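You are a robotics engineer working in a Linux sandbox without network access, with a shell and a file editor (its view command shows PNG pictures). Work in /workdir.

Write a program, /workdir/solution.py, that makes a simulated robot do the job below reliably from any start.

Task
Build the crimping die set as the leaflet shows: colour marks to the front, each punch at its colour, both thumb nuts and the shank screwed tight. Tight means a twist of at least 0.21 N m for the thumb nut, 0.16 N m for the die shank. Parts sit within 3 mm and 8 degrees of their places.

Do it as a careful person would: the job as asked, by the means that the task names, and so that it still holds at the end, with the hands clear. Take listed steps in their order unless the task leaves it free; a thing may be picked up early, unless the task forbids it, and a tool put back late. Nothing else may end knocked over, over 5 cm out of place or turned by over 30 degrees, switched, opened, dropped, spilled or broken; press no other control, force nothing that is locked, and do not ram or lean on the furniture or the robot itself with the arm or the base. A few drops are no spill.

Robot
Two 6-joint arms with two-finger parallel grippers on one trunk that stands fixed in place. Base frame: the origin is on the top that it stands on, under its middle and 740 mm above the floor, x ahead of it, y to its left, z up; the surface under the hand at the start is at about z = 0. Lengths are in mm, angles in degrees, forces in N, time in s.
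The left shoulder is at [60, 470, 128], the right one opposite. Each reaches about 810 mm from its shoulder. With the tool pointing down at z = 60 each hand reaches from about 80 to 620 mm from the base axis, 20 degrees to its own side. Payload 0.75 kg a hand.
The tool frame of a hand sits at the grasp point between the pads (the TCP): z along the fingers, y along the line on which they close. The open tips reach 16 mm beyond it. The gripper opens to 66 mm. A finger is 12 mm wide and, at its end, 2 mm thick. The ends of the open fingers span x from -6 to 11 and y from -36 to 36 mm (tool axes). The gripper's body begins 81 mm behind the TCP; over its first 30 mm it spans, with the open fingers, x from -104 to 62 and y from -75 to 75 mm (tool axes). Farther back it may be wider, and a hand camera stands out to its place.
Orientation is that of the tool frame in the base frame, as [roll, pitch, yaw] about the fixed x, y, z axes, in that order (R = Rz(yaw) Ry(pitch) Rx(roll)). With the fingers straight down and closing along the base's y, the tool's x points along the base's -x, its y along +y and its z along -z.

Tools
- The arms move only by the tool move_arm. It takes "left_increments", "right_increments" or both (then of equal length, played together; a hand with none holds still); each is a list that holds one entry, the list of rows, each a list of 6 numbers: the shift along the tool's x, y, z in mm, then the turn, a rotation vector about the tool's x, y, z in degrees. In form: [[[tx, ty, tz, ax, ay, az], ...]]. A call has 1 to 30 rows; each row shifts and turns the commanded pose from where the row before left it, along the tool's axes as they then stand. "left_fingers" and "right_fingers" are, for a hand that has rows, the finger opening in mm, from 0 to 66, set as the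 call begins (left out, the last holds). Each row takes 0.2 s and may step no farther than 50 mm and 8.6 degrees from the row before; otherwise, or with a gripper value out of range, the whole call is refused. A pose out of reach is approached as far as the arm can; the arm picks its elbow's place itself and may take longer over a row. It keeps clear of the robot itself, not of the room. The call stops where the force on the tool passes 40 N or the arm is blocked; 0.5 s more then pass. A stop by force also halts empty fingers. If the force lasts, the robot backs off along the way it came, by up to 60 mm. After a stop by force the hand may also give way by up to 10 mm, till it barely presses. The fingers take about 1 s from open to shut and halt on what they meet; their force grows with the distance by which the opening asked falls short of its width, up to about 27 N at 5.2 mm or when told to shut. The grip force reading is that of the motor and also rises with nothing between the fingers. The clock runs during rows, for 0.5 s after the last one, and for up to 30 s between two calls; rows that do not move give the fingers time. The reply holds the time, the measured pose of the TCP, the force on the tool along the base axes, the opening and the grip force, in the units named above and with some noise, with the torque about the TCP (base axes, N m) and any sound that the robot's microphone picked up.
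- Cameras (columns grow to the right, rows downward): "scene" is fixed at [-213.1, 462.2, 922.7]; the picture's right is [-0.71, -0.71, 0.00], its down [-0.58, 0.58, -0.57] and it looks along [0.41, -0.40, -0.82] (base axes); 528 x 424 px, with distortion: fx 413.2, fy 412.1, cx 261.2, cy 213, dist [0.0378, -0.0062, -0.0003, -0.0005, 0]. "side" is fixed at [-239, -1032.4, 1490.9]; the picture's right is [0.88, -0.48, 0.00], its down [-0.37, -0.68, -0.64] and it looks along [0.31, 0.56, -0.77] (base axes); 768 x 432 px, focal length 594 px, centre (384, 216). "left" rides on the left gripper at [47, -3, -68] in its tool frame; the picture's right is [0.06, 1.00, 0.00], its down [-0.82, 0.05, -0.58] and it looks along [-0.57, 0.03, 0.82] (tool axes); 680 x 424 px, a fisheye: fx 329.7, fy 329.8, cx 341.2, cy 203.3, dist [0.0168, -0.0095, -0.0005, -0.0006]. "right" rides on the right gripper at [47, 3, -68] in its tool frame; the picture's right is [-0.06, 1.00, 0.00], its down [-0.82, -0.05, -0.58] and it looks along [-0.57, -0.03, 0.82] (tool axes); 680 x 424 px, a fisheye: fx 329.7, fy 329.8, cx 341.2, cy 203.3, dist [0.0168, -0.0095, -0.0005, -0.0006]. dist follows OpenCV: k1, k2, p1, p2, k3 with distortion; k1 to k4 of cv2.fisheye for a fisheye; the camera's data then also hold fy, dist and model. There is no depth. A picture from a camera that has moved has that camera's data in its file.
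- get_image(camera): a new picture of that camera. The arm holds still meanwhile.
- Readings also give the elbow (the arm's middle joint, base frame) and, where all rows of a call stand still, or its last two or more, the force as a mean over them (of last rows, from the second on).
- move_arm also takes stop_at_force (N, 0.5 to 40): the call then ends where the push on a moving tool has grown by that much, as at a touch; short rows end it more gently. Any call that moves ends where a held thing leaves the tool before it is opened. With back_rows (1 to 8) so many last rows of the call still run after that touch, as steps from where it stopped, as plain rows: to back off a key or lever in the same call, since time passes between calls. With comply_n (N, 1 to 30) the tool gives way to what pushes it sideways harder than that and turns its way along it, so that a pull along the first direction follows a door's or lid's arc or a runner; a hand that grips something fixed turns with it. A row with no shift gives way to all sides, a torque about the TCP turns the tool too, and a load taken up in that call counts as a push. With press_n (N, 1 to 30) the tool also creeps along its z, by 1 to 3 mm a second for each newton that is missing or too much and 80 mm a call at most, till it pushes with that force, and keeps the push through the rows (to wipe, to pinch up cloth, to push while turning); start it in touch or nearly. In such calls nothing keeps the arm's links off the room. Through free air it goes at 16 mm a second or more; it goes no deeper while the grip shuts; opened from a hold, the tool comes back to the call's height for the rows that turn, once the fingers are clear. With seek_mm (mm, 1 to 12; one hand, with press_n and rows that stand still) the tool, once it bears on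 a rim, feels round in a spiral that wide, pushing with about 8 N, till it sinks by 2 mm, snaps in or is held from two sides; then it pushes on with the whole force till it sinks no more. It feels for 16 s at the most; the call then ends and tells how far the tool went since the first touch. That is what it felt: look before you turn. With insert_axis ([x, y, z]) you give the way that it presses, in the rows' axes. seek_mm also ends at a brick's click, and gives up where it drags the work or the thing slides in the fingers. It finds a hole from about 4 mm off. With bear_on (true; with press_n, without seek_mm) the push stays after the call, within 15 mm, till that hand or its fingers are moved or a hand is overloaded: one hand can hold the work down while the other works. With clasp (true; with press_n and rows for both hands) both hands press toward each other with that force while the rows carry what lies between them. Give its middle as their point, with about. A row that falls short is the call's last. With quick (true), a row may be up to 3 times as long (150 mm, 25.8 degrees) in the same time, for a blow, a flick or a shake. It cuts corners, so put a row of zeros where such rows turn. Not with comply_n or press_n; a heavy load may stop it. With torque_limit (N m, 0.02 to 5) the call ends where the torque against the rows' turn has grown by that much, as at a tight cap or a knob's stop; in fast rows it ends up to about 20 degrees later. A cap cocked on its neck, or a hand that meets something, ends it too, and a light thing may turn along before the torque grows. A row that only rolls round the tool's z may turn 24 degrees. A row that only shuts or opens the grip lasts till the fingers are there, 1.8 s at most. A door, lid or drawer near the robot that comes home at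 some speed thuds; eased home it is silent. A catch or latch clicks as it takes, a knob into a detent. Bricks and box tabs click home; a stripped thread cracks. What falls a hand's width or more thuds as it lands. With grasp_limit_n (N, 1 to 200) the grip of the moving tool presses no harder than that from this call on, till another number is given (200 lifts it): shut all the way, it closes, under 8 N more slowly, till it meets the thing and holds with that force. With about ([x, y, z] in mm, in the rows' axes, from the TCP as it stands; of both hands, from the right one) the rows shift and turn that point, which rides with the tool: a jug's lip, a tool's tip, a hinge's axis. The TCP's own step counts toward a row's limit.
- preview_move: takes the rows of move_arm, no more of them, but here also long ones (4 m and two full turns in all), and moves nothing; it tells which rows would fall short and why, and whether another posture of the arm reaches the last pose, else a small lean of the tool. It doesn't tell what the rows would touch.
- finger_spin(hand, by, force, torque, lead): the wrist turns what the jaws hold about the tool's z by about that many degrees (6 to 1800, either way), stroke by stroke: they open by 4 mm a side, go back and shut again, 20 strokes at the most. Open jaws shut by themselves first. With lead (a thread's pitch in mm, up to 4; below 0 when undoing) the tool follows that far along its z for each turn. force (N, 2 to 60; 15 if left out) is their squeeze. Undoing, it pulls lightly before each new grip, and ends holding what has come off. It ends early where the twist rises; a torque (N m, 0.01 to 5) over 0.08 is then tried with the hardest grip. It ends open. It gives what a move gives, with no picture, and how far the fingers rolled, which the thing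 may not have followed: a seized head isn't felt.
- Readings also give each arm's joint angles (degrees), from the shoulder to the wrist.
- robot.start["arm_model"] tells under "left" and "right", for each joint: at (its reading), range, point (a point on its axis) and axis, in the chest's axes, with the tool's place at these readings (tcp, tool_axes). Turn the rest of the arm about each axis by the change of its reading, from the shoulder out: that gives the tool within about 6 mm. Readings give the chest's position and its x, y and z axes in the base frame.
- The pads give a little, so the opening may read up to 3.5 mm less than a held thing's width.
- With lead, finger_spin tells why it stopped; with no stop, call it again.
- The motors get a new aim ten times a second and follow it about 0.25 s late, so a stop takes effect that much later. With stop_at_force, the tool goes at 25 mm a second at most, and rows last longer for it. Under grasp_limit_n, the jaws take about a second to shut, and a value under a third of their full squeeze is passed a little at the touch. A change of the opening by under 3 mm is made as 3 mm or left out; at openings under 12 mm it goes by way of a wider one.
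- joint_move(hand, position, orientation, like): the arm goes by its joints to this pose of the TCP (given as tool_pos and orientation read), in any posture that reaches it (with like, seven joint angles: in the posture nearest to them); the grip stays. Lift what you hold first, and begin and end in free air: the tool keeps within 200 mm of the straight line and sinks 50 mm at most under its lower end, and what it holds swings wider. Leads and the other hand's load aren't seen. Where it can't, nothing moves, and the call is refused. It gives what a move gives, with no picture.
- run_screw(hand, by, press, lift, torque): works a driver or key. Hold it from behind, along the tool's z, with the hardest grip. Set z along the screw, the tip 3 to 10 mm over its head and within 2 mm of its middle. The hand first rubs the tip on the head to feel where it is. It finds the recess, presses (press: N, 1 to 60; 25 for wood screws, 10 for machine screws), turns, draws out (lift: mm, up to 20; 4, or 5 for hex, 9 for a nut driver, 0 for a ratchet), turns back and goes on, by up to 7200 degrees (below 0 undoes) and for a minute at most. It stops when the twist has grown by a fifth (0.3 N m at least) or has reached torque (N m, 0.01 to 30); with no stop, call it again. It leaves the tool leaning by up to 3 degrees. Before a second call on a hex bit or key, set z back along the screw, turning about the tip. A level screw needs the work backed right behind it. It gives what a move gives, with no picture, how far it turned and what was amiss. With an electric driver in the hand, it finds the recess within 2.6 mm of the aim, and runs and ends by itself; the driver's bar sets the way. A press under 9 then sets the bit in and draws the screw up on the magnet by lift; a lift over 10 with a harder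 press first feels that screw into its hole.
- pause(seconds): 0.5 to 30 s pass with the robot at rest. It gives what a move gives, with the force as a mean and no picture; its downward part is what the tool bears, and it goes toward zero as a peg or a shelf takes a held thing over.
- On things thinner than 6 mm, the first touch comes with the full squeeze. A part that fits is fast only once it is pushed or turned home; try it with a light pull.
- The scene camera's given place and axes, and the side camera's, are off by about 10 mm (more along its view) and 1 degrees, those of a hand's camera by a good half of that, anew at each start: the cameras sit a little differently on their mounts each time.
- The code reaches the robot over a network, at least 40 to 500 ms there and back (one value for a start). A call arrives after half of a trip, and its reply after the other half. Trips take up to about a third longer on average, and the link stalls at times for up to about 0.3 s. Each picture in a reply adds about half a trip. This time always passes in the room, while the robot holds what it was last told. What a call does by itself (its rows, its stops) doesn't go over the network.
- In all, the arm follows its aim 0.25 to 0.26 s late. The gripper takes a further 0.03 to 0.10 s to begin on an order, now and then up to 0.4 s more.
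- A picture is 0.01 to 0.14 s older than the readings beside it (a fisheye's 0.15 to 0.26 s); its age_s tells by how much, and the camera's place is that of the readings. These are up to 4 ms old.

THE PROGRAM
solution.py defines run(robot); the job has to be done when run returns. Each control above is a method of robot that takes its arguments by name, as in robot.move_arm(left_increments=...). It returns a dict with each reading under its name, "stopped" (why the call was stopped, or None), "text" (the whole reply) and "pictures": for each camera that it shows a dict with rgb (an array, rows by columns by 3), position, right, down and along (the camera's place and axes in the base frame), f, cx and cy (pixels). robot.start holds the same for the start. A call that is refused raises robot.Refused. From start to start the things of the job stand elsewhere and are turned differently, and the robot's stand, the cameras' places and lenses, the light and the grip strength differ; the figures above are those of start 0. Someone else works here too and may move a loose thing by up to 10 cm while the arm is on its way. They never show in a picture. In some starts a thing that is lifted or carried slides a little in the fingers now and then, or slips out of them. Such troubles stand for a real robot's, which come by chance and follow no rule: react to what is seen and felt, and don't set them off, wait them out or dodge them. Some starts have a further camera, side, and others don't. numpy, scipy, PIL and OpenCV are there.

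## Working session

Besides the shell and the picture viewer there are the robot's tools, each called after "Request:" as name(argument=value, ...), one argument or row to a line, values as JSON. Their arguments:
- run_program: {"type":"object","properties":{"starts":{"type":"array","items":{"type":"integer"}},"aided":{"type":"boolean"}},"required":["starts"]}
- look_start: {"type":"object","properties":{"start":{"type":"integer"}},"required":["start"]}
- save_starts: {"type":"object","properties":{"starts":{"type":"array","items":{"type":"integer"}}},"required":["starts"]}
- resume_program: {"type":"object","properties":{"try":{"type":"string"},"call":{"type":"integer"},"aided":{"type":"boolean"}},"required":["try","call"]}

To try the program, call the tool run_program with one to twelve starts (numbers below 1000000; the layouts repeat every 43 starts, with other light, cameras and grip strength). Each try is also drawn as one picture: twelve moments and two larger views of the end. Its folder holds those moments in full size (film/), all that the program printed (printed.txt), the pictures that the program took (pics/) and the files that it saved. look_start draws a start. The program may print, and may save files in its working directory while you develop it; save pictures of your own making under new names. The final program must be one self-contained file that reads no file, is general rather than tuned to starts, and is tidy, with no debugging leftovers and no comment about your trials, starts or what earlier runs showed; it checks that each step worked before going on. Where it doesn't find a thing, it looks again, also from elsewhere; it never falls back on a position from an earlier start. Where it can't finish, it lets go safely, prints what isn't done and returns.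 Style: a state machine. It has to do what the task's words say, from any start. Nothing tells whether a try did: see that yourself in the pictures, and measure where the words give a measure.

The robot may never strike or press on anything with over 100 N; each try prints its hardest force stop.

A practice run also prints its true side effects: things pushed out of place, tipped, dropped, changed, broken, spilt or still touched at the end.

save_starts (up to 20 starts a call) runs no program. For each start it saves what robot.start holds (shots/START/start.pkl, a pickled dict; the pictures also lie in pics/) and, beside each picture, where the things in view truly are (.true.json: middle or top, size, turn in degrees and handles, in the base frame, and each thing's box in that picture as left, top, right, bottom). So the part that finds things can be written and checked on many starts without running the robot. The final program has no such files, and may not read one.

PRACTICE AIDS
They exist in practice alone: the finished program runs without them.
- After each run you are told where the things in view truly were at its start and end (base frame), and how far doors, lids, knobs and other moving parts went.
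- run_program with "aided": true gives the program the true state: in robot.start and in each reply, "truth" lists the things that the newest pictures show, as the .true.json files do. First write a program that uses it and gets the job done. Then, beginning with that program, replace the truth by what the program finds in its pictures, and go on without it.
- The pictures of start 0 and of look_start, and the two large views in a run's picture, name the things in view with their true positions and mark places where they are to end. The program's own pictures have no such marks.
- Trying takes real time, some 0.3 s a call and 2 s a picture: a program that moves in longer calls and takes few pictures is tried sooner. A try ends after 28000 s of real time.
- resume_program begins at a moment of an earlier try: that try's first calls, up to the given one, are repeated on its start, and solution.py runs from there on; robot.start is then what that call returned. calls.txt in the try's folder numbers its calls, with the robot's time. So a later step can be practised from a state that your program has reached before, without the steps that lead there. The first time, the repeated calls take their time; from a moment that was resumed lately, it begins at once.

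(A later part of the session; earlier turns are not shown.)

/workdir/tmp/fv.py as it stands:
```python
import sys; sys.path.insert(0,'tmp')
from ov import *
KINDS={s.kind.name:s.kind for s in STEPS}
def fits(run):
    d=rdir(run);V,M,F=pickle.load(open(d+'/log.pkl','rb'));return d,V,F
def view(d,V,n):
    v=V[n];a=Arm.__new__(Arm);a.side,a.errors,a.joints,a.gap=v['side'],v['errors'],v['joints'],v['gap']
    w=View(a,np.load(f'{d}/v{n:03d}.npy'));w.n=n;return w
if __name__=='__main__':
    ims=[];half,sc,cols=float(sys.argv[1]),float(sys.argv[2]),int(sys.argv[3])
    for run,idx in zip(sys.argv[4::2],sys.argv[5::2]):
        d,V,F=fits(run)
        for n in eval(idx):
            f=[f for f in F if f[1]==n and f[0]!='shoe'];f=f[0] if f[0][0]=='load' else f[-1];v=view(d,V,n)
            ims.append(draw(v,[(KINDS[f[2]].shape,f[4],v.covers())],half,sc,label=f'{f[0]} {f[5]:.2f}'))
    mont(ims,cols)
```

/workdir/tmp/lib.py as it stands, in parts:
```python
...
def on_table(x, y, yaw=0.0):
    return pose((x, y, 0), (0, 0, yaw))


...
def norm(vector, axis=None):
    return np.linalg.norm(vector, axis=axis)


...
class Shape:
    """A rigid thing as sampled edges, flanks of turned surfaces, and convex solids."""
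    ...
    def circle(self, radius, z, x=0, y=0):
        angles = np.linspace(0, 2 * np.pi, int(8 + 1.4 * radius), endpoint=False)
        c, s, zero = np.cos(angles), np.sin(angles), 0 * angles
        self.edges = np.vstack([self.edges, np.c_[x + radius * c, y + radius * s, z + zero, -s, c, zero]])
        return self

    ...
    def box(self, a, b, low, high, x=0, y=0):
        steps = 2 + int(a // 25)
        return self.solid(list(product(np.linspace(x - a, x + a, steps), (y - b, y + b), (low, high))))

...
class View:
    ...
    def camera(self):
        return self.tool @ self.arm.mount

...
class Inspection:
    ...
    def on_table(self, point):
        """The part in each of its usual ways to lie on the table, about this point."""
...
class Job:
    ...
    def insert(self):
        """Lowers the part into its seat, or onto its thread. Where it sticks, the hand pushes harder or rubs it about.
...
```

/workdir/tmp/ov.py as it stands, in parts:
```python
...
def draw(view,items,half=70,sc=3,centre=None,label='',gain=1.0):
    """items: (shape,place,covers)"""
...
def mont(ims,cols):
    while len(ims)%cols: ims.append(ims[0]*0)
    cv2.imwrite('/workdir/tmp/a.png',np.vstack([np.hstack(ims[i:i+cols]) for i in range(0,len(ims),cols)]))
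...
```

Request:
run_program(
  starts=[6,44,45,46,47,48],
  aided=true,
)

```text
start 6: the program ran to its end; ended at 2330 s after 1303 calls; force stops 0; side effects: none; picture: runs/055_start6/film.png
truly, at the start (base frame, mm): die shoe middle [273.0, -161.0, 63.0], turned -102.0 degrees; anvil middle [94.0, -78.0, 12.0], turned -95.0 degrees; strip guide middle [393.0, 156.0, 10.0], turned -136.0 degrees; stop post middle [85.0, 28.0, 20.0], turned 33.0 degrees; die spring middle [293.0, 65.0, 25.0], turned 93.0 degrees; guide bush middle [506.0, 282.0, 14.0], turned 91.0 degrees; strip guide middle [333.0, -3.0, 10.0], turned 21.0 degrees; stop post middle [226.0, 30.0, 20.0], turned -35.0 degrees; die spring middle [265.0, 252.0, 25.0], turned -69.0 degrees; guide bush middle [406.0, 240.0, 14.0], turned 95.0 degrees; punch plate middle [515.0, 69.0, 6.0], turned -92.0 degrees; wire punch middle [284.0, -413.0, 26.0], turned -66.0 degrees; sleeve punch middle [249.0, -336.0, 26.0], turned -66.0 degrees; trim punch middle [267.0, -375.0, 26.0], turned -66.0 degrees; top plate middle [475.0, -173.0, 11.0], turned 76.0 degrees; thumb nut middle [394.0, -268.0, 8.0], turned -64.0 degrees
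truly, at the end (base frame, mm): die shoe middle [274.0, -160.0, 63.0], turned -102.0 degrees; anvil middle [274.0, -160.0, 34.0], turned -102.0 degrees; strip guide middle [311.0, -168.0, 32.0], turned -102.0 degrees; stop post middle [264.0, -207.0, 42.0], turned 141.0 degrees; die spring middle [258.0, -234.0, 47.0], turned 67.0 degrees; guide bush middle [290.0, -86.0, 86.0], turned 35.0 degrees; strip guide middle [236.0, -152.0, 32.0], turned 78.0 degrees; stop post middle [284.0, -113.0, 42.0], turned -31.0 degrees; die spring middle [290.0, -86.0, 47.0], turned -116.0 degrees; guide bush middle [258.0, -234.0, 86.0], turned 81.0 degrees; punch plate middle [275.0, -161.0, 83.0], turned -102.0 degrees; wire punch middle [280.0, -137.0, 77.0], turned -2.0 degrees; sleeve punch middle [275.0, -161.0, 77.0], turned -18.0 degrees; trim punch middle [270.0, -184.0, 77.0], turned -3.0 degrees; top plate middle [274.0, -161.0, 110.0], turned 78.0 degrees; thumb nut middle [258.0, -234.0, 117.0], turned -52.0 degrees
The die set is built.

start 44: the program ran to its end; ended at 2161 s after 1395 calls; force stops 0; side effects: none; picture: runs/055_start44/film.png
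truly, at the start (base frame, mm): die shoe middle [216.0, -115.0, 63.0], turned 38.0 degrees; anvil middle [434.0, 270.0, 12.0], turned -108.0 degrees; strip guide middle [330.0, 309.0, 10.0], turned -138.0 degrees; stop post middle [236.0, 174.0, 20.0], turned -61.0 degrees; die spring middle [187.0, 335.0, 25.0], turned 158.0 degrees; guide bush middle [144.0, 90.0, 14.0], turned 93.0 degrees; strip guide middle [93.0, 187.0, 10.0], turned 67.0 degrees; stop post middle [307.0, 176.0, 20.0], turned 87.0 degrees; die spring middle [197.0, 419.0, 25.0], turned -20.0 degrees; guide bush middle [368.0, 457.0, 14.0], turned 23.0 degrees; punch plate middle [351.0, 97.0, 6.0], turned -12.0 degrees; wire punch middle [206.0, -361.0, 26.0], turned -95.0 degrees; sleeve punch middle [213.0, -278.0, 26.0], turned -95.0 degrees; trim punch middle [210.0, -319.0, 26.0], turned -95.0 degrees; top plate middle [438.0, -186.0, 11.0], turned -97.0 degrees; thumb nut middle [335.0, -261.0, 8.0], turned 33.0 degrees
truly, at the end (base frame, mm): die shoe middle [216.0, -115.0, 63.0], turned 38.0 degrees; anvil middle [216.0, -114.0, 34.0], turned 38.0 degrees; strip guide middle [240.0, -144.0, 32.0], turned -142.0 degrees; stop post middle [254.0, -85.0, 42.0], turned -98.0 degrees; die spring middle [276.0, -68.0, 47.0], turned -6.0 degrees; guide bush middle [156.0, -161.0, 86.0], turned 138.0 degrees; strip guide middle [193.0, -84.0, 32.0], turned 38.0 degrees; stop post middle [179.0, -144.0, 42.0], turned -11.0 degrees; die spring middle [157.0, -161.0, 47.0], turned 37.0 degrees; guide bush middle [276.0, -68.0, 86.0], turned -47.0 degrees; punch plate middle [217.0, -114.0, 83.0], turned 37.0 degrees; trim punch middle [236.0, -100.0, 77.0], turned -85.0 degrees; top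 plate middle [217.0, -114.0, 110.0], turned -142.0 degrees; thumb nut middle [156.0, -162.0, 117.0], turned 78.0 degrees; thumb nut middle [276.0, -68.0, 117.0], turned -56.0 degrees; die shank middle [217.0, -114.0, 129.0], turned -24.0 degrees
align: the right arm was stopped on its way
The die set is built.

start 45: the program ran to its end; ended at 790 s after 467 calls; force stops 0; side effects: none; picture: runs/055_start45/film.png
truly, at the start (base frame, mm): die shoe middle [220.0, -52.0, 63.0], turned -2.0 degrees; anvil middle [407.0, 65.0, 12.0], turned 84.0 degrees; strip guide middle [233.0, 66.0, 10.0], turned -168.0 degrees; stop post middle [224.0, 107.0, 20.0], turned -19.0 degrees; die spring middle [418.0, 231.0, 25.0], turned -108.0 degrees; guide bush middle [320.0, 336.0, 14.0], turned 115.0 degrees; strip guide middle [337.0, 400.0, 10.0], turned -26.0 degrees; stop post middle [190.0, 317.0, 20.0], turned 112.0 degrees; die spring middle [85.0, 252.0, 25.0], turned -147.0 degrees; guide bush middle [113.0, 159.0, 14.0], turned -88.0 degrees; punch plate middle [314.0, 126.0, 6.0], turned 88.0 degrees; wire punch middle [136.0, -331.0, 26.0], turned -96.0 degrees; sleeve punch middle [144.0, -248.0, 26.0], turned -96.0 degrees; trim punch middle [140.0, -289.0, 26.0], turned -96.0 degrees; top plate middle [414.0, -202.0, 11.0], turned 106.0 degrees; thumb nut middle [239.0, -251.0, 8.0], turned -79.0 degrees
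truly, at the end (base frame, mm): die shoe middle [220.0, -52.0, 63.0], turned -2.0 degrees; anvil middle [221.0, -52.0, 34.0], turned 178.0 degrees; strip guide middle [219.0, -90.0, 32.0], turned -2.0 degrees; stop post middle [269.0, -54.0, 42.0], turned 44.0 degrees; die spring middle [145.0, -51.0, 47.0], turned -80.0 degrees; guide bush middle [320.0, 336.0, 14.0], turned 115.0 degrees; strip guide middle [222.0, -14.0, 32.0], turned -2.0 degrees; stop post middle [173.0, -51.0, 42.0], turned -47.0 degrees; die spring middle [125.0, 244.0, 15.0], turned -104.0 degrees; guide bush middle [113.0, 159.0, 14.0], turned -88.0 degrees; punch plate middle [314.0, 126.0, 6.0], turned 88.0 degrees; wire punch middle [136.0, -331.0, 26.0], turned -96.0 degrees; sleeve punch middle [144.0, -248.0, 26.0], turned -96.0 degrees; trim punch middle [140.0, -289.0, 26.0], turned -96.0 degrees; top plate middle [414.0, -202.0, 11.0], turned 106.0 degrees; thumb nut middle [239.0, -251.0, 8.0], turned -79.0 degrees
lift: the left arm was stopped
approach: the spring is not where it was
approach: the spring is not where it was
approach: the spring is not where it was
approach: the spring is not where it was
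approach: the spring is not where it was
approach: the spring is not where it was
approach: the spring is no longer seen under the fingers
approach: the spring is not where it was
Not done: spring, guide bush, guide bush, punch plate, red punch, yellow punch, green punch, top plate, thumb nut, thumb nut, shank

start 46: the program ran to its end; ended at 1906 s after 1298 calls; force stops 0; side effects: none; picture: runs/055_start46/film.png
truly, at the start (base frame, mm): die shoe middle [249.0, -50.0, 63.0], turned -117.0 degrees; anvil middle [413.0, -69.0, 12.0], turned -64.0 degrees; strip guide middle [189.0, 140.0, 10.0], turned 26.0 degrees; stop post middle [248.0, 396.0, 20.0], turned -11.0 degrees; die spring middle [300.0, 113.0, 25.0], turned 137.0 degrees; guide bush middle [547.0, 199.0, 14.0], turned -105.0 degrees; strip guide middle [137.0, 216.0, 10.0], turned -31.0 degrees; stop post middle [336.0, 408.0, 20.0], turned 179.0 degrees; die spring middle [349.0, 302.0, 25.0], turned -70.0 degrees; guide bush middle [269.0, 244.0, 14.0], turned 36.0 degrees; punch plate middle [408.0, 143.0, 6.0], turned -75.0 degrees; wire punch middle [180.0, -308.0, 26.0], turned -82.0 degrees; sleeve punch middle [169.0, -224.0, 26.0], turned -82.0 degrees; trim punch middle [175.0, -266.0, 26.0], turned -82.0 degrees; top plate middle [444.0, -252.0, 11.0], turned 78.0 degrees; thumb nut middle [328.0, -257.0, 8.0], turned -62.0 degrees
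truly, at the end (base frame, mm): die shoe middle [249.0, -51.0, 63.0], turned -117.0 degrees; anvil middle [249.0, -50.0, 34.0], turned -117.0 degrees; strip guide middle [283.0, -68.0, 32.0], turned 64.0 degrees; stop post middle [271.0, -8.0, 42.0], turned 63.0 degrees; die spring middle [215.0, -119.0, 47.0], turned 138.0 degrees; guide bush middle [215.0, -119.0, 86.0], turned -162.0 degrees; strip guide middle [215.0, -34.0, 32.0], turned -117.0 degrees; stop post middle [227.0, -94.0, 42.0], turned 72.0 degrees; die spring middle [284.0, 17.0, 47.0], turned -159.0 degrees; guide bush middle [283.0, 17.0, 86.0], turned 18.0 degrees; punch plate middle [249.0, -53.0, 83.0], turned -117.0 degrees; wire punch middle [261.0, -31.0, 77.0], turned -67.0 degrees; sleeve punch middle [249.0, -53.0, 77.0], turned -66.0 degrees; trim punch middle [239.0, -75.0, 77.0], turned -78.0 degrees; top plate middle [250.0, -50.0, 110.0], turned 63.0 degrees; thumb nut middle [283.0, 17.0, 117.0], turned -20.0 degrees
approach: the spring is not where it was
lift: the right arm was stopped
The die set is built.

start 47: the program ran to its end; ended at 2278 s after 1402 calls; force stops 0; side effects: none; picture: runs/055_start47/film.png
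truly, at the start (base frame, mm): die shoe middle [199.0, -54.0, 63.0], turned -165.0 degrees; anvil middle [149.0, 90.0, 12.0], turned 85.0 degrees; strip guide middle [455.0, 380.0, 10.0], turned 9.0 degrees; stop post middle [342.0, 78.0, 20.0], turned -135.0 degrees; die spring middle [199.0, 67.0, 25.0], turned 120.0 degrees; guide bush middle [206.0, 389.0, 14.0], turned 18.0 degrees; strip guide middle [363.0, 392.0, 10.0], turned -71.0 degrees; stop post middle [330.0, 178.0, 20.0], turned 70.0 degrees; die spring middle [348.0, 242.0, 25.0], turned 56.0 degrees; guide bush middle [394.0, 113.0, 14.0], turned -159.0 degrees; punch plate middle [419.0, -44.0, 6.0], turned -84.0 degrees; wire punch middle [88.0, -303.0, 26.0], turned -122.0 degrees; sleeve punch middle [132.0, -232.0, 26.0], turned -122.0 degrees; trim punch middle [110.0, -268.0, 26.0], turned -122.0 degrees; top plate middle [402.0, -275.0, 11.0], turned -66.0 degrees; thumb nut middle [247.0, -277.0, 8.0], turned -105.0 degrees
truly, at the end (base frame, mm): die shoe middle [199.0, -54.0, 63.0], turned -165.0 degrees; anvil middle [199.0, -54.0, 34.0], turned -165.0 degrees; strip guide middle [190.0, -17.0, 32.0], turned 15.0 degrees; stop post middle [153.0, -66.0, 42.0], turned 102.0 degrees; die spring middle [272.0, -34.0, 47.0], turned 60.0 degrees; guide bush middle [126.0, -74.0, 86.0], turned 69.0 degrees; strip guide middle [209.0, -90.0, 32.0], turned -165.0 degrees; stop post middle [246.0, -42.0, 42.0], turned 131.0 degrees; die spring middle [126.0, -74.0, 47.0], turned -19.0 degrees; guide bush middle [273.0, -35.0, 86.0], turned 161.0 degrees; punch plate middle [199.0, -55.0, 83.0], turned -165.0 degrees; wire punch middle [222.0, -49.0, 77.0], turned -152.0 degrees; sleeve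 punch middle [199.0, -55.0, 77.0], turned 178.0 degrees; trim punch middle [176.0, -61.0, 77.0], turned 177.0 degrees; top plate middle [200.0, -53.0, 110.0], turned -165.0 degrees; thumb nut middle [126.0, -73.0, 117.0], turned -111.0 degrees
align: the left arm was stopped on its way
align: the left arm was stopped on its way
align: the right arm was stopped on its way
The die set is built.

start 48: the program ran to its end; ended at 3344 s after 1928 calls; force stops 0; side effects: none; picture: runs/055_start48/film.png
truly, at the start (base frame, mm): die shoe middle [172.0, -34.0, 63.0], turned 100.0 degrees; anvil middle [378.0, 384.0, 12.0], turned -86.0 degrees; strip guide middle [360.0, 263.0, 10.0], turned 146.0 degrees; stop post middle [254.0, 135.0, 20.0], turned -85.0 degrees; die spring middle [287.0, 309.0, 25.0], turned -126.0 degrees; guide bush middle [280.0, 67.0, 14.0], turned -140.0 degrees; strip guide middle [275.0, 457.0, 10.0], turned -86.0 degrees; stop post middle [177.0, 193.0, 20.0], turned 155.0 degrees; die spring middle [466.0, 360.0, 25.0], turned 112.0 degrees; guide bush middle [213.0, 347.0, 14.0], turned -90.0 degrees; punch plate middle [451.0, -18.0, 6.0], turned 93.0 degrees; wire punch middle [83.0, -302.0, 26.0], turned -104.0 degrees; sleeve punch middle [104.0, -221.0, 26.0], turned -104.0 degrees; trim punch middle [93.0, -261.0, 26.0], turned -104.0 degrees; top plate middle [456.0, -277.0, 11.0], turned 67.0 degrees; thumb nut middle [304.0, -219.0, 8.0], turned -125.0 degrees
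truly, at the end (base frame, mm): die shoe middle [172.0, -33.0, 63.0], turned 100.0 degrees; anvil middle [173.0, -33.0, 34.0], turned -80.0 degrees; strip guide middle [210.0, -27.0, 32.0], turned 101.0 degrees; stop post middle [181.0, -81.0, 42.0], turned -104.0 degrees; die spring middle [160.0, 42.0, 47.0], turned -169.0 degrees; strip guide middle [135.0, -40.0, 32.0], turned -80.0 degrees; stop post middle [164.0, 14.0, 42.0], turned -75.0 degrees; die spring middle [186.0, -109.0, 47.0], turned 72.0 degrees; guide bush middle [186.0, -107.0, 86.0], turned 100.0 degrees; punch plate middle [172.0, -31.0, 83.0], turned 99.0 degrees; wire punch middle [176.0, -55.0, 77.0], turned -109.0 degrees; sleeve punch middle [173.0, -32.0, 77.0], turned -91.0 degrees; trim punch middle [168.0, -8.0, 77.0], turned -96.0 degrees; top plate middle [173.0, -33.0, 110.0], turned 100.0 degrees; thumb nut middle [187.0, -107.0, 117.0], turned -159.0 degrees; thumb nut middle [159.0, 42.0, 117.0], turned -74.0 degrees
align: the right arm was stopped on its way
run_down: the fingers did not close on the thumb nut
run_down: the fingers did not close on the thumb nut
run_down: the thumb nut does not come to its seat
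run_down: the thumb nut does not come to its seat
run_down: the thumb nut does not come to its seat
run_down: the thumb nut does not come to its seat
run_down: the thumb nut does not come to its seat
Not done: thumb nut, shank
```

```bash
cd /workdir; f=runs/055_start45/notes.txt; n=$(grep -n "TROUBLE" $f | head -1 | cut -d: -f1); tail -n +$((n-12)) $f | grep -v "^== \(choose\|recover\)" | cut -c1-190 | head -75
```

```text
plan spring upright [ 83.4 253. ] left 3.18 None [145.6 -48.6  22. ] [-80.3  38.7  62.6  -0.7  78.5 -48.3]
== approach t=425 calls=314
  part 71 spring upright 0.88 0.89 71 [ 0.5  0.5  1.3 -0.2  0.1  0. ]
   close n0.2/4.0 g0.3/0.1
  part 72 spring upright 0.89 0.79 71 [-0.1  0.   0.1 -0.2  0.1  0. ]
   close g0.1/4.7 g0.4/2.3 g0.1/-0.6
== grasp t=437 calls=323
   lower g0.4/19.2:1 g0.0/14.1:2 g0.7/8.8:2 g0.9/2.3:1 g0.1/-0.8:1
  gap [2.9 6.2 2.  0.4 0.4 3.2] 30.60 30.80 28.00 [-0.6  0.1  1.2  0.2  0.4  0.2]
== lift t=444 calls=329
STOPPED left move_arm stopped in row 4 (left hand): the held thing left the tool; the commanded pose is now the measured one []
TROUBLE the left arm was stopped
LOST spring [ 83.5 252.   46.5] [-144.8  299.1   46.5]
== search t=448 calls=332
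found spring lying 0.53 [125.4 245.1  -0.1] 166.14
identify spring [74, 75] [('lying', 0.47), ('askew', 0.43), ('askew', 0.42), ('askew', 0.4), ('askew', 0.38), ('lying', 0.23), ('lying', 0.21)]
plan spring upright [416.9 233.8] left 3.27 None [145.6 -48.6  22. ] [-80.2  38.3  63.3  -0.7  78.2 -78.2]
== approach t=462 calls=339
  part 76 spring upright 0.90 0.86 71 [-0.7  0.1  1.  -0.5 -0.1 -0. ]
   close n0.9/4.9 g0.5/0.3
  part 77 spring upright 0.87 0.76 71 [-0.   0.4  0.5 -0.4 -0.2  0. ]
   close g0.1/3.4 g0.3/0.3
== grasp t=494 calls=346
   lower g0.3/20.9:2 g0.2/14.9:2 g0.1/7.7:1 g0.6/5.1:1 g0.4/2.1:2 g0.3/-0.7:1
  gap [2.9 5.4 2.4 0.4 1.2 3.2] 30.70 30.53 27.40 [ 0.4 -0.1  1.5  0.1  0.1  0.6]
== lift t=502 calls=353
  load 78 1.22 0.59 1.22 0.59 69 [ 0.5  0.1  0.9 -0.1 -1.  -0. ]
== align t=504 calls=356
  load 79 1.29 0.65 1.29 0.65 69 [-0.  -0.   0.   0.1 -0.1  0. ]
  shoe 79 0.82 199 [-0.  -0.2 -0.2 -0.1 -0.1 -0.2]
   close n1.4/2.1 g0.9/-1.7
   lower g0.6/5.4:1 g0.8/1.0:0
  load 80 1.26 0.62 1.26 0.62 69 [-0.   0.  -0.1  0.1  0.   0. ]
  shoe 80 0.81 201 [-0.1 -0.1  0.3 -0.1  0.1  0. ]
   close g1.7/5.5 g1.3/5.6 g1.3/2.5 n0.4/10.7 g1.5/7.6 g0.5/0.1
== insert t=520 calls=370
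   lower g0.1/85.3:1 g1.0/83.4:1 g0.6/76.6:0 g0.9/69.3:-1 n0.4/60.5:0 g0.3/53.9:0 g0.7/47.3:1 g0.2/43.6:1 g0.5/38.2:1 g0.7/33.5:2 g0.1/24.8:1 g0.1/18.3:1 g0.2/11.5:1 g0.3/4.2:0 g0.4/4.0:8 g0
  load 81 1.15 0.71 1.15 0.71 62 [-0.2 -0.  -0.9 -0.5  0.  -0. ]
  left 0.40 1.94
== release t=536 calls=387
== verify t=542 calls=392
  shoe 82 0.72 586 [ 0.1  0.2  0.4  0.  -0.1 -0. ]
  seated 82 spring 0.86 63 [-0.5 -1.   2.1 -0.3 -0.1]
== next_step t=542 calls=393
plan spring lying [124.7 246. ] left 13.42 upright [172.  66.  50.] [-50.3  27.6 104.9 -58.9  74.  131.6]
== approach t=542 calls=393
  part 83 spring lying 0.86 0.31 68 [ 1.2  0.3 -0.3  0.  -0.5 -3.1]
TROUBLE the spring is not where it was
== search t=549 calls=397
found spring lying 0.51 [125.5 245.2  -0.2] 166.23
identify spring [85, 86] [('lying', 0.49), ('askew', 0.41), ('askew', 0.4), ('askew', 0.4), ('askew', 0.39), ('askew', 0.38), ('askew', 0.37)]
plan spring lying [125.3 246.6] left 13.42 upright [172.  66.  50.] [-50.2  27.7 104.9 -58.8  74.1 131.7]
== approach t=562 calls=404
  part 87 spring lying 0.87 0.31 68 [ 0.1 -0.2  0.7  0.  -0.  -0.4]
TROUBLE the spring is not where it was
== search t=591 calls=407
found spring lying 0.51 [125.3 245.1  -0. ] 166.21
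identify spring [89, 90] [('lying', 0.46), ('askew', 0.43), ('askew', 0.42), ('askew', 0.41), ('askew', 0.4), ('lying', 0.27), ('lying', 0.24)]
plan spring lying [124.7 246. ] left 13.42 upright [172.  66.  50.] [-50.3  27.6 104.9 -58.9  74.  131.6]
== approach t=604 calls=414
  part 91 spring lying 0.87 0.28 69 [-0.3  0.8  0.1  0.   0.1 -2.7]
TROUBLE the spring is not where it was
== search t=632 calls=417
found spring upright 0.51 [129.3 244.8  -0.1] 0.00
identify spring [93, 94] [('lying', 0.49), ('askew', 0.46), ('askew', 0.45), ('askew', 0.45), ('askew', 0.43), ('lying', 0.29), ('lying', 0.27)]
plan spring lying [122.6 246.7] left 13.42 upright [172.  66.  50.] [-50.   27.7 104.8 -58.7  74.2 131.7]
== approach t=644 calls=424
  part 95 spring lying 0.88 0.31 68 [-0.2  0.6 -1.  -0.   0.2  0.2]
TROUBLE the spring is not where it was
== search t=674 calls=427
found spring lying 0.52 [125.9 245.2  -0. ] 166.36
identify spring [97, 98] [('lying', 0.49), ('askew', 0.45), ('askew', 0.44), ('askew', 0.42), ('askew', 0.38), ('lying', 0.32), ('lying', 0.21)]
plan spring lying [125.1 245.9] left 13.42 upright [172.  66.  50.] [-50.3  27.6 104.9 -58.9  74.  131.6]
== approach t=687 calls=434
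  part 99 spring lying 0.87 0.29 68 [ 0.2  0.8  0.6 -0.  -0.1 -3. ]
```

```bash
cd /workdir; f=runs/055_start48/notes.txt; n=$(grep -n "did not close on the thumb" $f | head -1 | cut -d: -f1); tail -n +$((n-42)) $f | grep -v "^  shoe" | cut -c1-170 | head -95
```

```text
STOPPED right move_arm stopped in row 6 (right hand): the held thing left the tool; the commanded pose is now the measured one []
TROUBLE the right arm was stopped on its way
== recover t=1138 calls=916
LOST thumb nut [ 253.7 -164.7  131. ] [-142.   -60.1  131. ]
== choose t=1140 calls=917
== search t=1140 calls=917
found thumb nut upright 0.71 [ 307.  -262.2   -0.4] -0.00
identify thumb nut [156, 157] [('upright', 0.31), ('askew', 0.3), ('askew', 0.29), ('askew', 0.29), ('lying', 0.21), ('lying', 0.18), ('upside down', 0.17)]
on shoe thumb nut [158, 159, 160, 161, 162] [('askew', 0.39, array([76.7, 31.2, 70.1]), array([-1. , -0.2,  0.2])), ('askew', 0.39, array([77.2, 31.3, 69.7]), array([-1. 
found thumb nut upright 0.66 [ 304.6 -261.6    0.1] -0.00
identify thumb nut [164, 165] [('upright', 0.42), ('lying', 0.2), ('lying', 0.19), ('upside down', 0.18), ('lying', 0.17), ('askew', 0.16), ('lying', 0.16)]
== choose t=1249 calls=943
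plan thumb nut upright [ 305.8 -264.2] right 0.00 None [ 183.1 -110.   109. ] [ 71.2   6.9 100.3   0.5  70.7   4.4]
== approach t=1249 calls=943
  part 166 thumb nut upright 0.89 0.58 48 [ 1.7 -0.7 -0.5  0.   0.  -0. ]
   close n0.5/5.1 g0.9/-0.4
  part 167 thumb nut upright 0.86 0.42 48 [-0.9  0.6 -0.8 -0.1  0.  -0. ]
   close g0.2/4.8 g0.9/2.4 g0.2/-0.7
== grasp t=1277 calls=951
   lower g0.3/8.9:2 g0.6/3.2:2 g0.3/0.0:3
  gap [3.1 6.5 4.5 1.  2.  2.6] 29.60 31.80 25.00 [ 0.7  1.1  1.4 -0.1 -0.1 -0. ]
== lift t=1282 calls=955
  load 168 0.92 0.35 0.92 0.35 43 [-0.4 -0.1  0.3 -0.3 -1.3  0.1]
== align t=1284 calls=958
  load 169 0.86 0.33 0.86 0.33 43 [-0.5 -0.   0.5  0.1 -1.3  0. ]
   close n1.4/4.6 g0.7/0.5
  load 170 0.85 0.33 0.85 0.33 43 [-0.1 -0.1  0.  -0.6 -0.1  0. ]
   close g0.2/6.7 g0.4/4.6 g0.3/2.1 g0.2/-0.2
== insert t=1295 calls=967
   lower g0.5/19.5:1 g0.8/17.2:0 g0.5/16.1:6
  load 171 0.85 0.33 0.85 0.33 43 [-0.2  0.1  0.4 -0.3 -0.4 -0. ]
  left 0.18 12.80
   lower n0.6/11.8:-2 n1.1/7.1:1 g1.1/5.5:1 g1.1/4.7:7 g1.1/2.3:6 g0.7/1.2:10
  load 172 1.25 0.77 1.25 0.77 30 [-1.8  0.4  1.9  0.9 -0.4 -0.2]
  left 1.04 -3.85
== start_thread t=1304 calls=978
== run_down t=1310 calls=981
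  seated 173 thumb nut 0.19 48 [ 0.2  0.1  7.7 -0.  -0. ]
  regrip 0.85 1.79 23.20 [0.5 1.8 0.6]
TROUBLE the fingers did not close on the thumb nut
== recover t=1326 calls=991
== choose t=1330 calls=994
== return_to_thread t=1330 calls=994
  seated 174 thumb nut 0.40 48 [-0.3  0.8  3.9 -0.1 -0.5]
   close n1.7/2.0 n1.5/8.9 g0.3/7.2 g0.4/5.4 g0.3/1.9 g0.6/-0.1
   lower g0.6/12.9:2 g0.1/9.0:2 g0.6/4.6:1 g0.1/0.6:3
== run_down t=1345 calls=1008
  seated 175 thumb nut 0.31 48 [ 0.1  0.8  0.5 -0.3 -0.2]
  regrip 0.86 -0.80 30.40 [-0.8  2.8  2.1]
  stroke True 113.25 0.13 29.60 [-0.8  0.6  6.3]
  seated 176 thumb nut 0.45 40 [-0.3  0.3 -3.5  0.3 -0.3]
  regrip 0.94 0.81 29.60 [1.  0.3 4.8]
  stroke True 113.62 0.09 29.60 [ 0.4 -0.9  5.9]
  seated 177 thumb nut 0.53 40 [-0.2  0.7 -3.  -0.2 -0.6]
  regrip 0.20 0.25 30.40 [-0.7  1.1  4.6]
  stroke True 113.57 0.08 30.40 [-1.3 -0.8  6.1]
  seated 178 thumb nut 0.74 35 [ 0.2  0.1 -3.8 -0.5  0.6]
  regrip 0.25 0.45 29.60 [-0.6 -1.1  4.2]
  stroke True 113.57 0.10 29.60 [ 1.2 -1.6  7.5]
  seated 179 thumb nut 0.47 40 [-0.1  0.6 -3.1 -0.2 -0.5]
  regrip 0.93 0.57 30.40 [1.7 4.5 0.5]
  stroke True 113.77 0.08 30.40 [1.6 4.3 2.9]
  seated 180 thumb nut 0.42 40 [ 0.1  0.7 -3.6 -0.2 -0.7]
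  regrip 1.00 -1.31 29.60 [-0.9 -0.4  3.5]
  stroke True 113.67 0.12 29.60 [0.1 1.5 6.9]
  seated 181 thumb nut 0.66 35 [-0.1  0.  -3.4 -0.3  0.4]
  regrip 1.04 -0.70 30.40 [-0.4 -0.2  2.6]
  stroke True 113.41 0.09 30.40 [-0.6 -1.2  6.1]
  seated 182 thumb nut 0.51 41 [-0.3  1.  -2.7  0.1 -0.5]
  regrip 0.79 1.22 29.60 [-0.2 -0.6  1. ]
  stroke True 113.67 0.06 29.60 [-0.9 -1.6  1.1]
  seated 183 thumb nut 0.47 40 [-0.2  0.6 -3.2 -0.3 -0.7]
  regrip 2.14 4.26 22.40 [ 0.1  0.9 -0.4]
TROUBLE the fingers did not close on the thumb nut
== recover t=1540 calls=1092
== choose t=1544 calls=1095
== return_to_thread t=1544 calls=1095
  seated 184 thumb nut 0.43 42 [-1.   0.6 -3.2  0.1 -0.9]
   close n0.5/-1.8
   lower g0.7/13.8:2 g0.1/9.4:2 g0.0/5.0:2 g0.4/1.1:2 g0.5/-1.6:2
== run_down t=1554 calls=1104
  seated 185 thumb nut 0.71 38 [-0.3  0.1 -4.5 -0.2 -0.2]
  regrip 0.21 1.06 29.60 [ 0.1 -0.7  0.2]
  stroke True 113.69 0.02 29.60 [ 1.5  1.9 -0.2]
  seated 186 thumb nut 0.46 41 [-0.   0.8 -3.2  0.1 -0.7]
  regrip 1.14 -2.04 30.40 [-1.1 -0.2  1.6]
  stroke True 113.17 0.11 30.40 [-0.8 -0.3  5.5]
  seated 187 thumb nut 0.44 41 [-0.3  0.6 -2.9 -0.1 -0.5]
  regrip 0.78 -0.93 29.60 [0.8 0.3 4.2]
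  stroke True 113.83 0.05 29.60 [2.5 0.9 9.2]
  seated 188 thumb nut 0.51 41 [-0.4  1.  -2.5 -0.4 -0.4]
  regrip 0.55 -0.45 30.40 [ 0.  -1.2  4.7]
  stroke True 113.89 0.07 30.40 [1.4 1.2 7.1]
  seated 189 thumb nut 0.45 40 [-0.3  0.7 -3.  -0.2 -0.5]
  regrip 0.51 0.43 29.60 [-0.2 -3.3  1.6]
```

```bash
cd /workdir; python tmp/fv.py 62 2.4 4 055_start48 "[166,167,168,172,176,178]" 055_start45 "[83,87]"; cp tmp/a.png tmp/b.png; cat tmp/vs.py; grep -n "THREAD_LENGTH *=\|THREAD_LENGTH,.*=" src/*.py
```

```text
import sys,cv2,numpy as np,pickle,glob
# usage: vs.py run cols scale box idx
run,cols,sc=sys.argv[1],int(sys.argv[2]),float(sys.argv[3]);x0,y0,x1,y1=eval(sys.argv[4]);idx=eval(sys.argv[5])
d=glob.glob(f'runs/{run}*')[0];V=pickle.load(open(d+'/log.pkl','rb'))[0];ims=[]
for i in idx:
    im=np.ascontiguousarray(np.load(f'{d}/v{i:03d}.npy')[y0:y1,x0:x1,::-1][::-1,::-1]);im=cv2.resize(im,None,fx=sc,fy=sc,interpolation=cv2.INTER_CUBIC if sc>1 else cv2.INTER_AREA)
    cv2.putText(im,f"{i} {V[i]['side'][0]} {V[i]['tag']}",(5,18),0,0.55,(0,255,255),2);ims.append(im)
while len(ims)%cols: ims.append(ims[0]*0)
cv2.imwrite('tmp/a.png',np.vstack([np.hstack(ims[i:i+cols]) for i in range(0,len(ims),cols)]))
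src/2_shapes.py:194:THREAD_PITCH, THREAD_LENGTH = 1.25, 7.6
```

View /workdir/tmp/b.png

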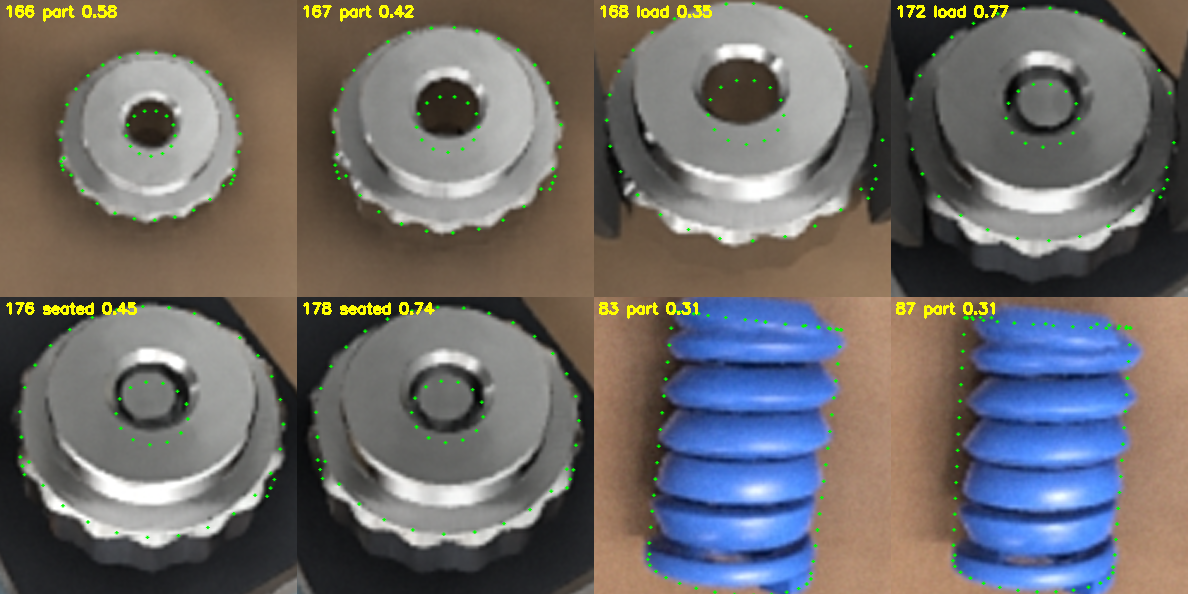

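```bash
cd /workdir; sed -n 1,135p src/2_shapes.py
```

```text
# ---------------------------------------------------------------- shapes

class Shape:
    """A rigid thing as sampled edges, flanks of turned surfaces, and convex solids."""

    FACES = 18

    def __init__(self):
        self.edges = np.zeros((0, 6))       # point, tangent
        self.flanks = np.zeros((0, 9))      # point on the axis, axis, radius, slope, side
        self.planes = np.zeros((0, self.FACES, 4))
        self.corners = []

    def line(self, a, b, count):
        a, b = np.array(a, float), np.array(b, float)
        points = a + np.arange(1, count + 1)[:, None] / (count + 1) * (b - a)
        self.edges = np.vstack([self.edges, np.c_[points, np.tile(unit(b - a), (count, 1))]])
        return self

    def loop(self, corners, spacing):
        for a, b in zip(corners, corners[1:] + corners[:1]):
            self.line(a, b, max(2, round(norm(np.subtract(a, b)) / spacing)))
        return self

    def rectangle(self, a, b, z, x=0, y=0, spacing=4):
        return self.loop([(x - a, y - b, z), (x + a, y - b, z), (x + a, y + b, z), (x - a, y + b, z)], spacing)

    def circle(self, radius, z, x=0, y=0):
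        angles = np.linspace(0, 2 * np.pi, int(8 + 1.4 * radius), endpoint=False)
        c, s, zero = np.cos(angles), np.sin(angles), 0 * angles
        self.edges = np.vstack([self.edges, np.c_[x + radius * c, y + radius * s, z + zero, -s, c, zero]])
        return self

    def solid(self, corners):
        corners = np.array(corners, float)
        planes = np.unique(ConvexHull(corners).equations.round(4), axis=0)
        planes = planes[np.arange(self.FACES) % len(planes)]
        self.planes = np.concatenate([self.planes, planes[None]])
        self.corners.append(corners)
        return self

    def box(self, a, b, low, high, x=0, y=0):
        steps = 2 + int(a // 25)
        return self.solid(list(product(np.linspace(x - a, x + a, steps), (y - b, y + b), (low, high))))

    def block(self, a, b, low, high, x=0, y=0, spacing=4):
        """A box with all its edges."""
        self.rectangle(a, b, low, x, y, spacing).rectangle(a, b, high, x, y, spacing)
        for i, j in product((x - a, x + a), (y - b, y + b)):
            self.line((i, j, low), (i, j, high), max(1, round((high - low) / spacing)))
        return self.box(a, b, low, high, x, y)

    def rod(self, radius, low, high, x=0, y=0, top=None):
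        """A cylinder, or with top a cone, whose flanks count as edges."""
        top = radius if top is None else top
        count = int(np.clip((high - low) / 3, 1, 14))
        for u, side in product(np.arange(1, count + 1) / (count + 1), (1, -1)):
            flank = x, y, low + u * (high - low), 0, 0, 1, radius + u * (top - radius), (top - radius) / (high - low), side
            self.flanks = np.vstack([self.flanks, flank])
        angles = np.arange(16) * np.pi / 8
        return self.solid([(x + r * np.cos(a), y + r * np.sin(a), z) for r, z in ((radius, low), (top, high)) for a in angles])

    def drum(self, radius, low, high):
        """A cylinder with both its rims."""
        return self.rod(radius, low, high).circle(radius, low).circle(radius, high)

    def moved(self, matrix):
        result, turn = Shape(), matrix[:3, :3].T
        result.edges = np.c_[apply(matrix, self.edges[:, :3]), self.edges[:, 3:] @ turn]
        result.flanks = np.c_[apply(matrix, self.flanks[:, :3]), self.flanks[:, 3:6] @ turn, self.flanks[:, 6:]]
        normals = self.planes[..., :3] @ turn
        result.planes = np.dstack([normals, self.planes[..., 3] - normals @ matrix[:3, 3]])
        result.corners = [apply(matrix, corners) for corners in self.corners]
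        return result

    def __add__(self, other):
        result = Shape()
        result.edges = np.vstack([self.edges, other.edges])
        result.flanks = np.vstack([self.flanks, other.flanks])
        result.planes = np.concatenate([self.planes, other.planes])
        result.corners = self.corners + other.corners
        return result

    @cached_property
    def bounds(self):
        return np.array([(corners.min(0), corners.max(0)) for corners in self.corners]).reshape(-1, 2, 3)

    @cached_property
    def cloud(self):
        """Points that cover the solids closely enough to test for collisions."""
        points = [np.vstack(self.corners), self.edges[:, :3], self.flanks[:, :3]]
        return np.vstack(points)

    def outline(self, eye):
        """Points and tangents of all edges and flanks as seen from eye."""
        centre, axis, (radius, slope, side) = self.flanks[:, :3], self.flanks[:, 3:6], self.flanks[:, 6:].T
        height = ((eye - centre) * axis).sum(1)
        across = eye - centre - height[:, None] * axis
        cos = (radius + slope * height) / (norm(across, 1) + 1e-9)
        sin = side * np.sqrt(np.maximum(1 - cos ** 2, 0))
        out = cos[:, None] * unit(across) + sin[:, None] * np.cross(axis, unit(across))
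        flanks = np.c_[centre + radius[:, None] * out, unit(axis + slope[:, None] * out)][abs(cos) < 1]
        both = np.vstack([self.edges, flanks])
        return both[:, :3], both[:, 3:]

    def hides(self, eye, points, grow=-0.25):
        """Which points lie behind a solid, as seen from eye."""
        hidden = np.zeros(len(points), bool)
        for planes in self.planes:
            start = planes[:, :3] @ eye + planes[:, 3] - grow
            rate = (points - eye) @ planes[:, :3].T + 1e-9
            crossing = -start / rate
            enter = np.where(rate < 0, crossing, 0).max(1, initial=0)
            hidden |= enter < np.where(rate > 0, crossing, 1).min(1, initial=1)
        return hidden

    def half_width(self, points):
        """How far the solids reach along y, either way, on the lines through these points."""
        room, slope = -(self.planes[..., :3] @ points.T + self.planes[..., 3:]), self.planes[..., 1:2] + 1e-9
        low, high = np.where(slope < 0, room / slope, -np.inf).max(1), np.where(slope > 0, room / slope, np.inf).min(1)
        return np.maximum(-low, high)[low < high].max(initial=0)

    def clearance(self, points, enough=40.0):
        """Least distance of the points from the solids, up to enough; below zero inside."""
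        low, high = self.bounds[:, 0] - enough, self.bounds[:, 1] + enough
        least = enough
        for i in np.flatnonzero((points.max(0) > low).all(1) & (points.min(0) < high).all(1)):
            near = points[((points > low[i]) & (points < high[i])).all(1)]
            if len(near):
                least = min(least, (near @ self.planes[i, :, :3].T + self.planes[i, :, 3]).max(1).min())
        return least


# ---------------------------------------------------------------- the gripper
```

```bash
cd /workdir; cat > tmp/t65.py <<'E'
import sys,time; sys.path.insert(0,'tmp')
from fv import *
np.set_printoptions(precision=1,suppress=True)
d,V,F=fits('055_start48')
up=[f for f in F if f[2]=='thumb nut' and f[0]=='part']
print([(f[1],f[4][:3,3],round(f[5],2)) for f in up])
ims=[]
for n,p in [(n,on_table(305.3,-263,0)) for n in (156,157,164,165,166,167)]+[(f[1],f[4]) for f in up if f[1]<156 or f[1]>170][:2]:
    v=view(d,V,n);dist=norm(v.camera[:3,3]-p[:3,3]);half=330*24/dist
    ims.append(draw(v,[(Shape().circle(0.1,8).box(1,1,7,9),p,Shape())],half,150/half,label=f'{dist:.0f} el{np.degrees(np.arcsin((v.camera[2,3]-8)/dist)):.0f}'))
ims=[cv2.resize(i,(300,300)) for i in ims]
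mont(ims,4)
E
python tmp/t65.py
```

```text
[(134, array([ 323.7, -328.1,   -0.1]), np.float64(0.69)), (135, array([ 323.6, -327.5,   -0.3]), np.float64(0.77)), (152, array([ 297.8, -221.9,    0.1]), np.float64(0.77)), (153, array([ 298.1, -221.8,   -0.2]), np.float64(0.85)), (166, array([ 307.5, -264.9,   -0.9]), np.float64(0.58)), (167, array([ 306.6, -264.3,   -1.6]), np.float64(0.42))]
```

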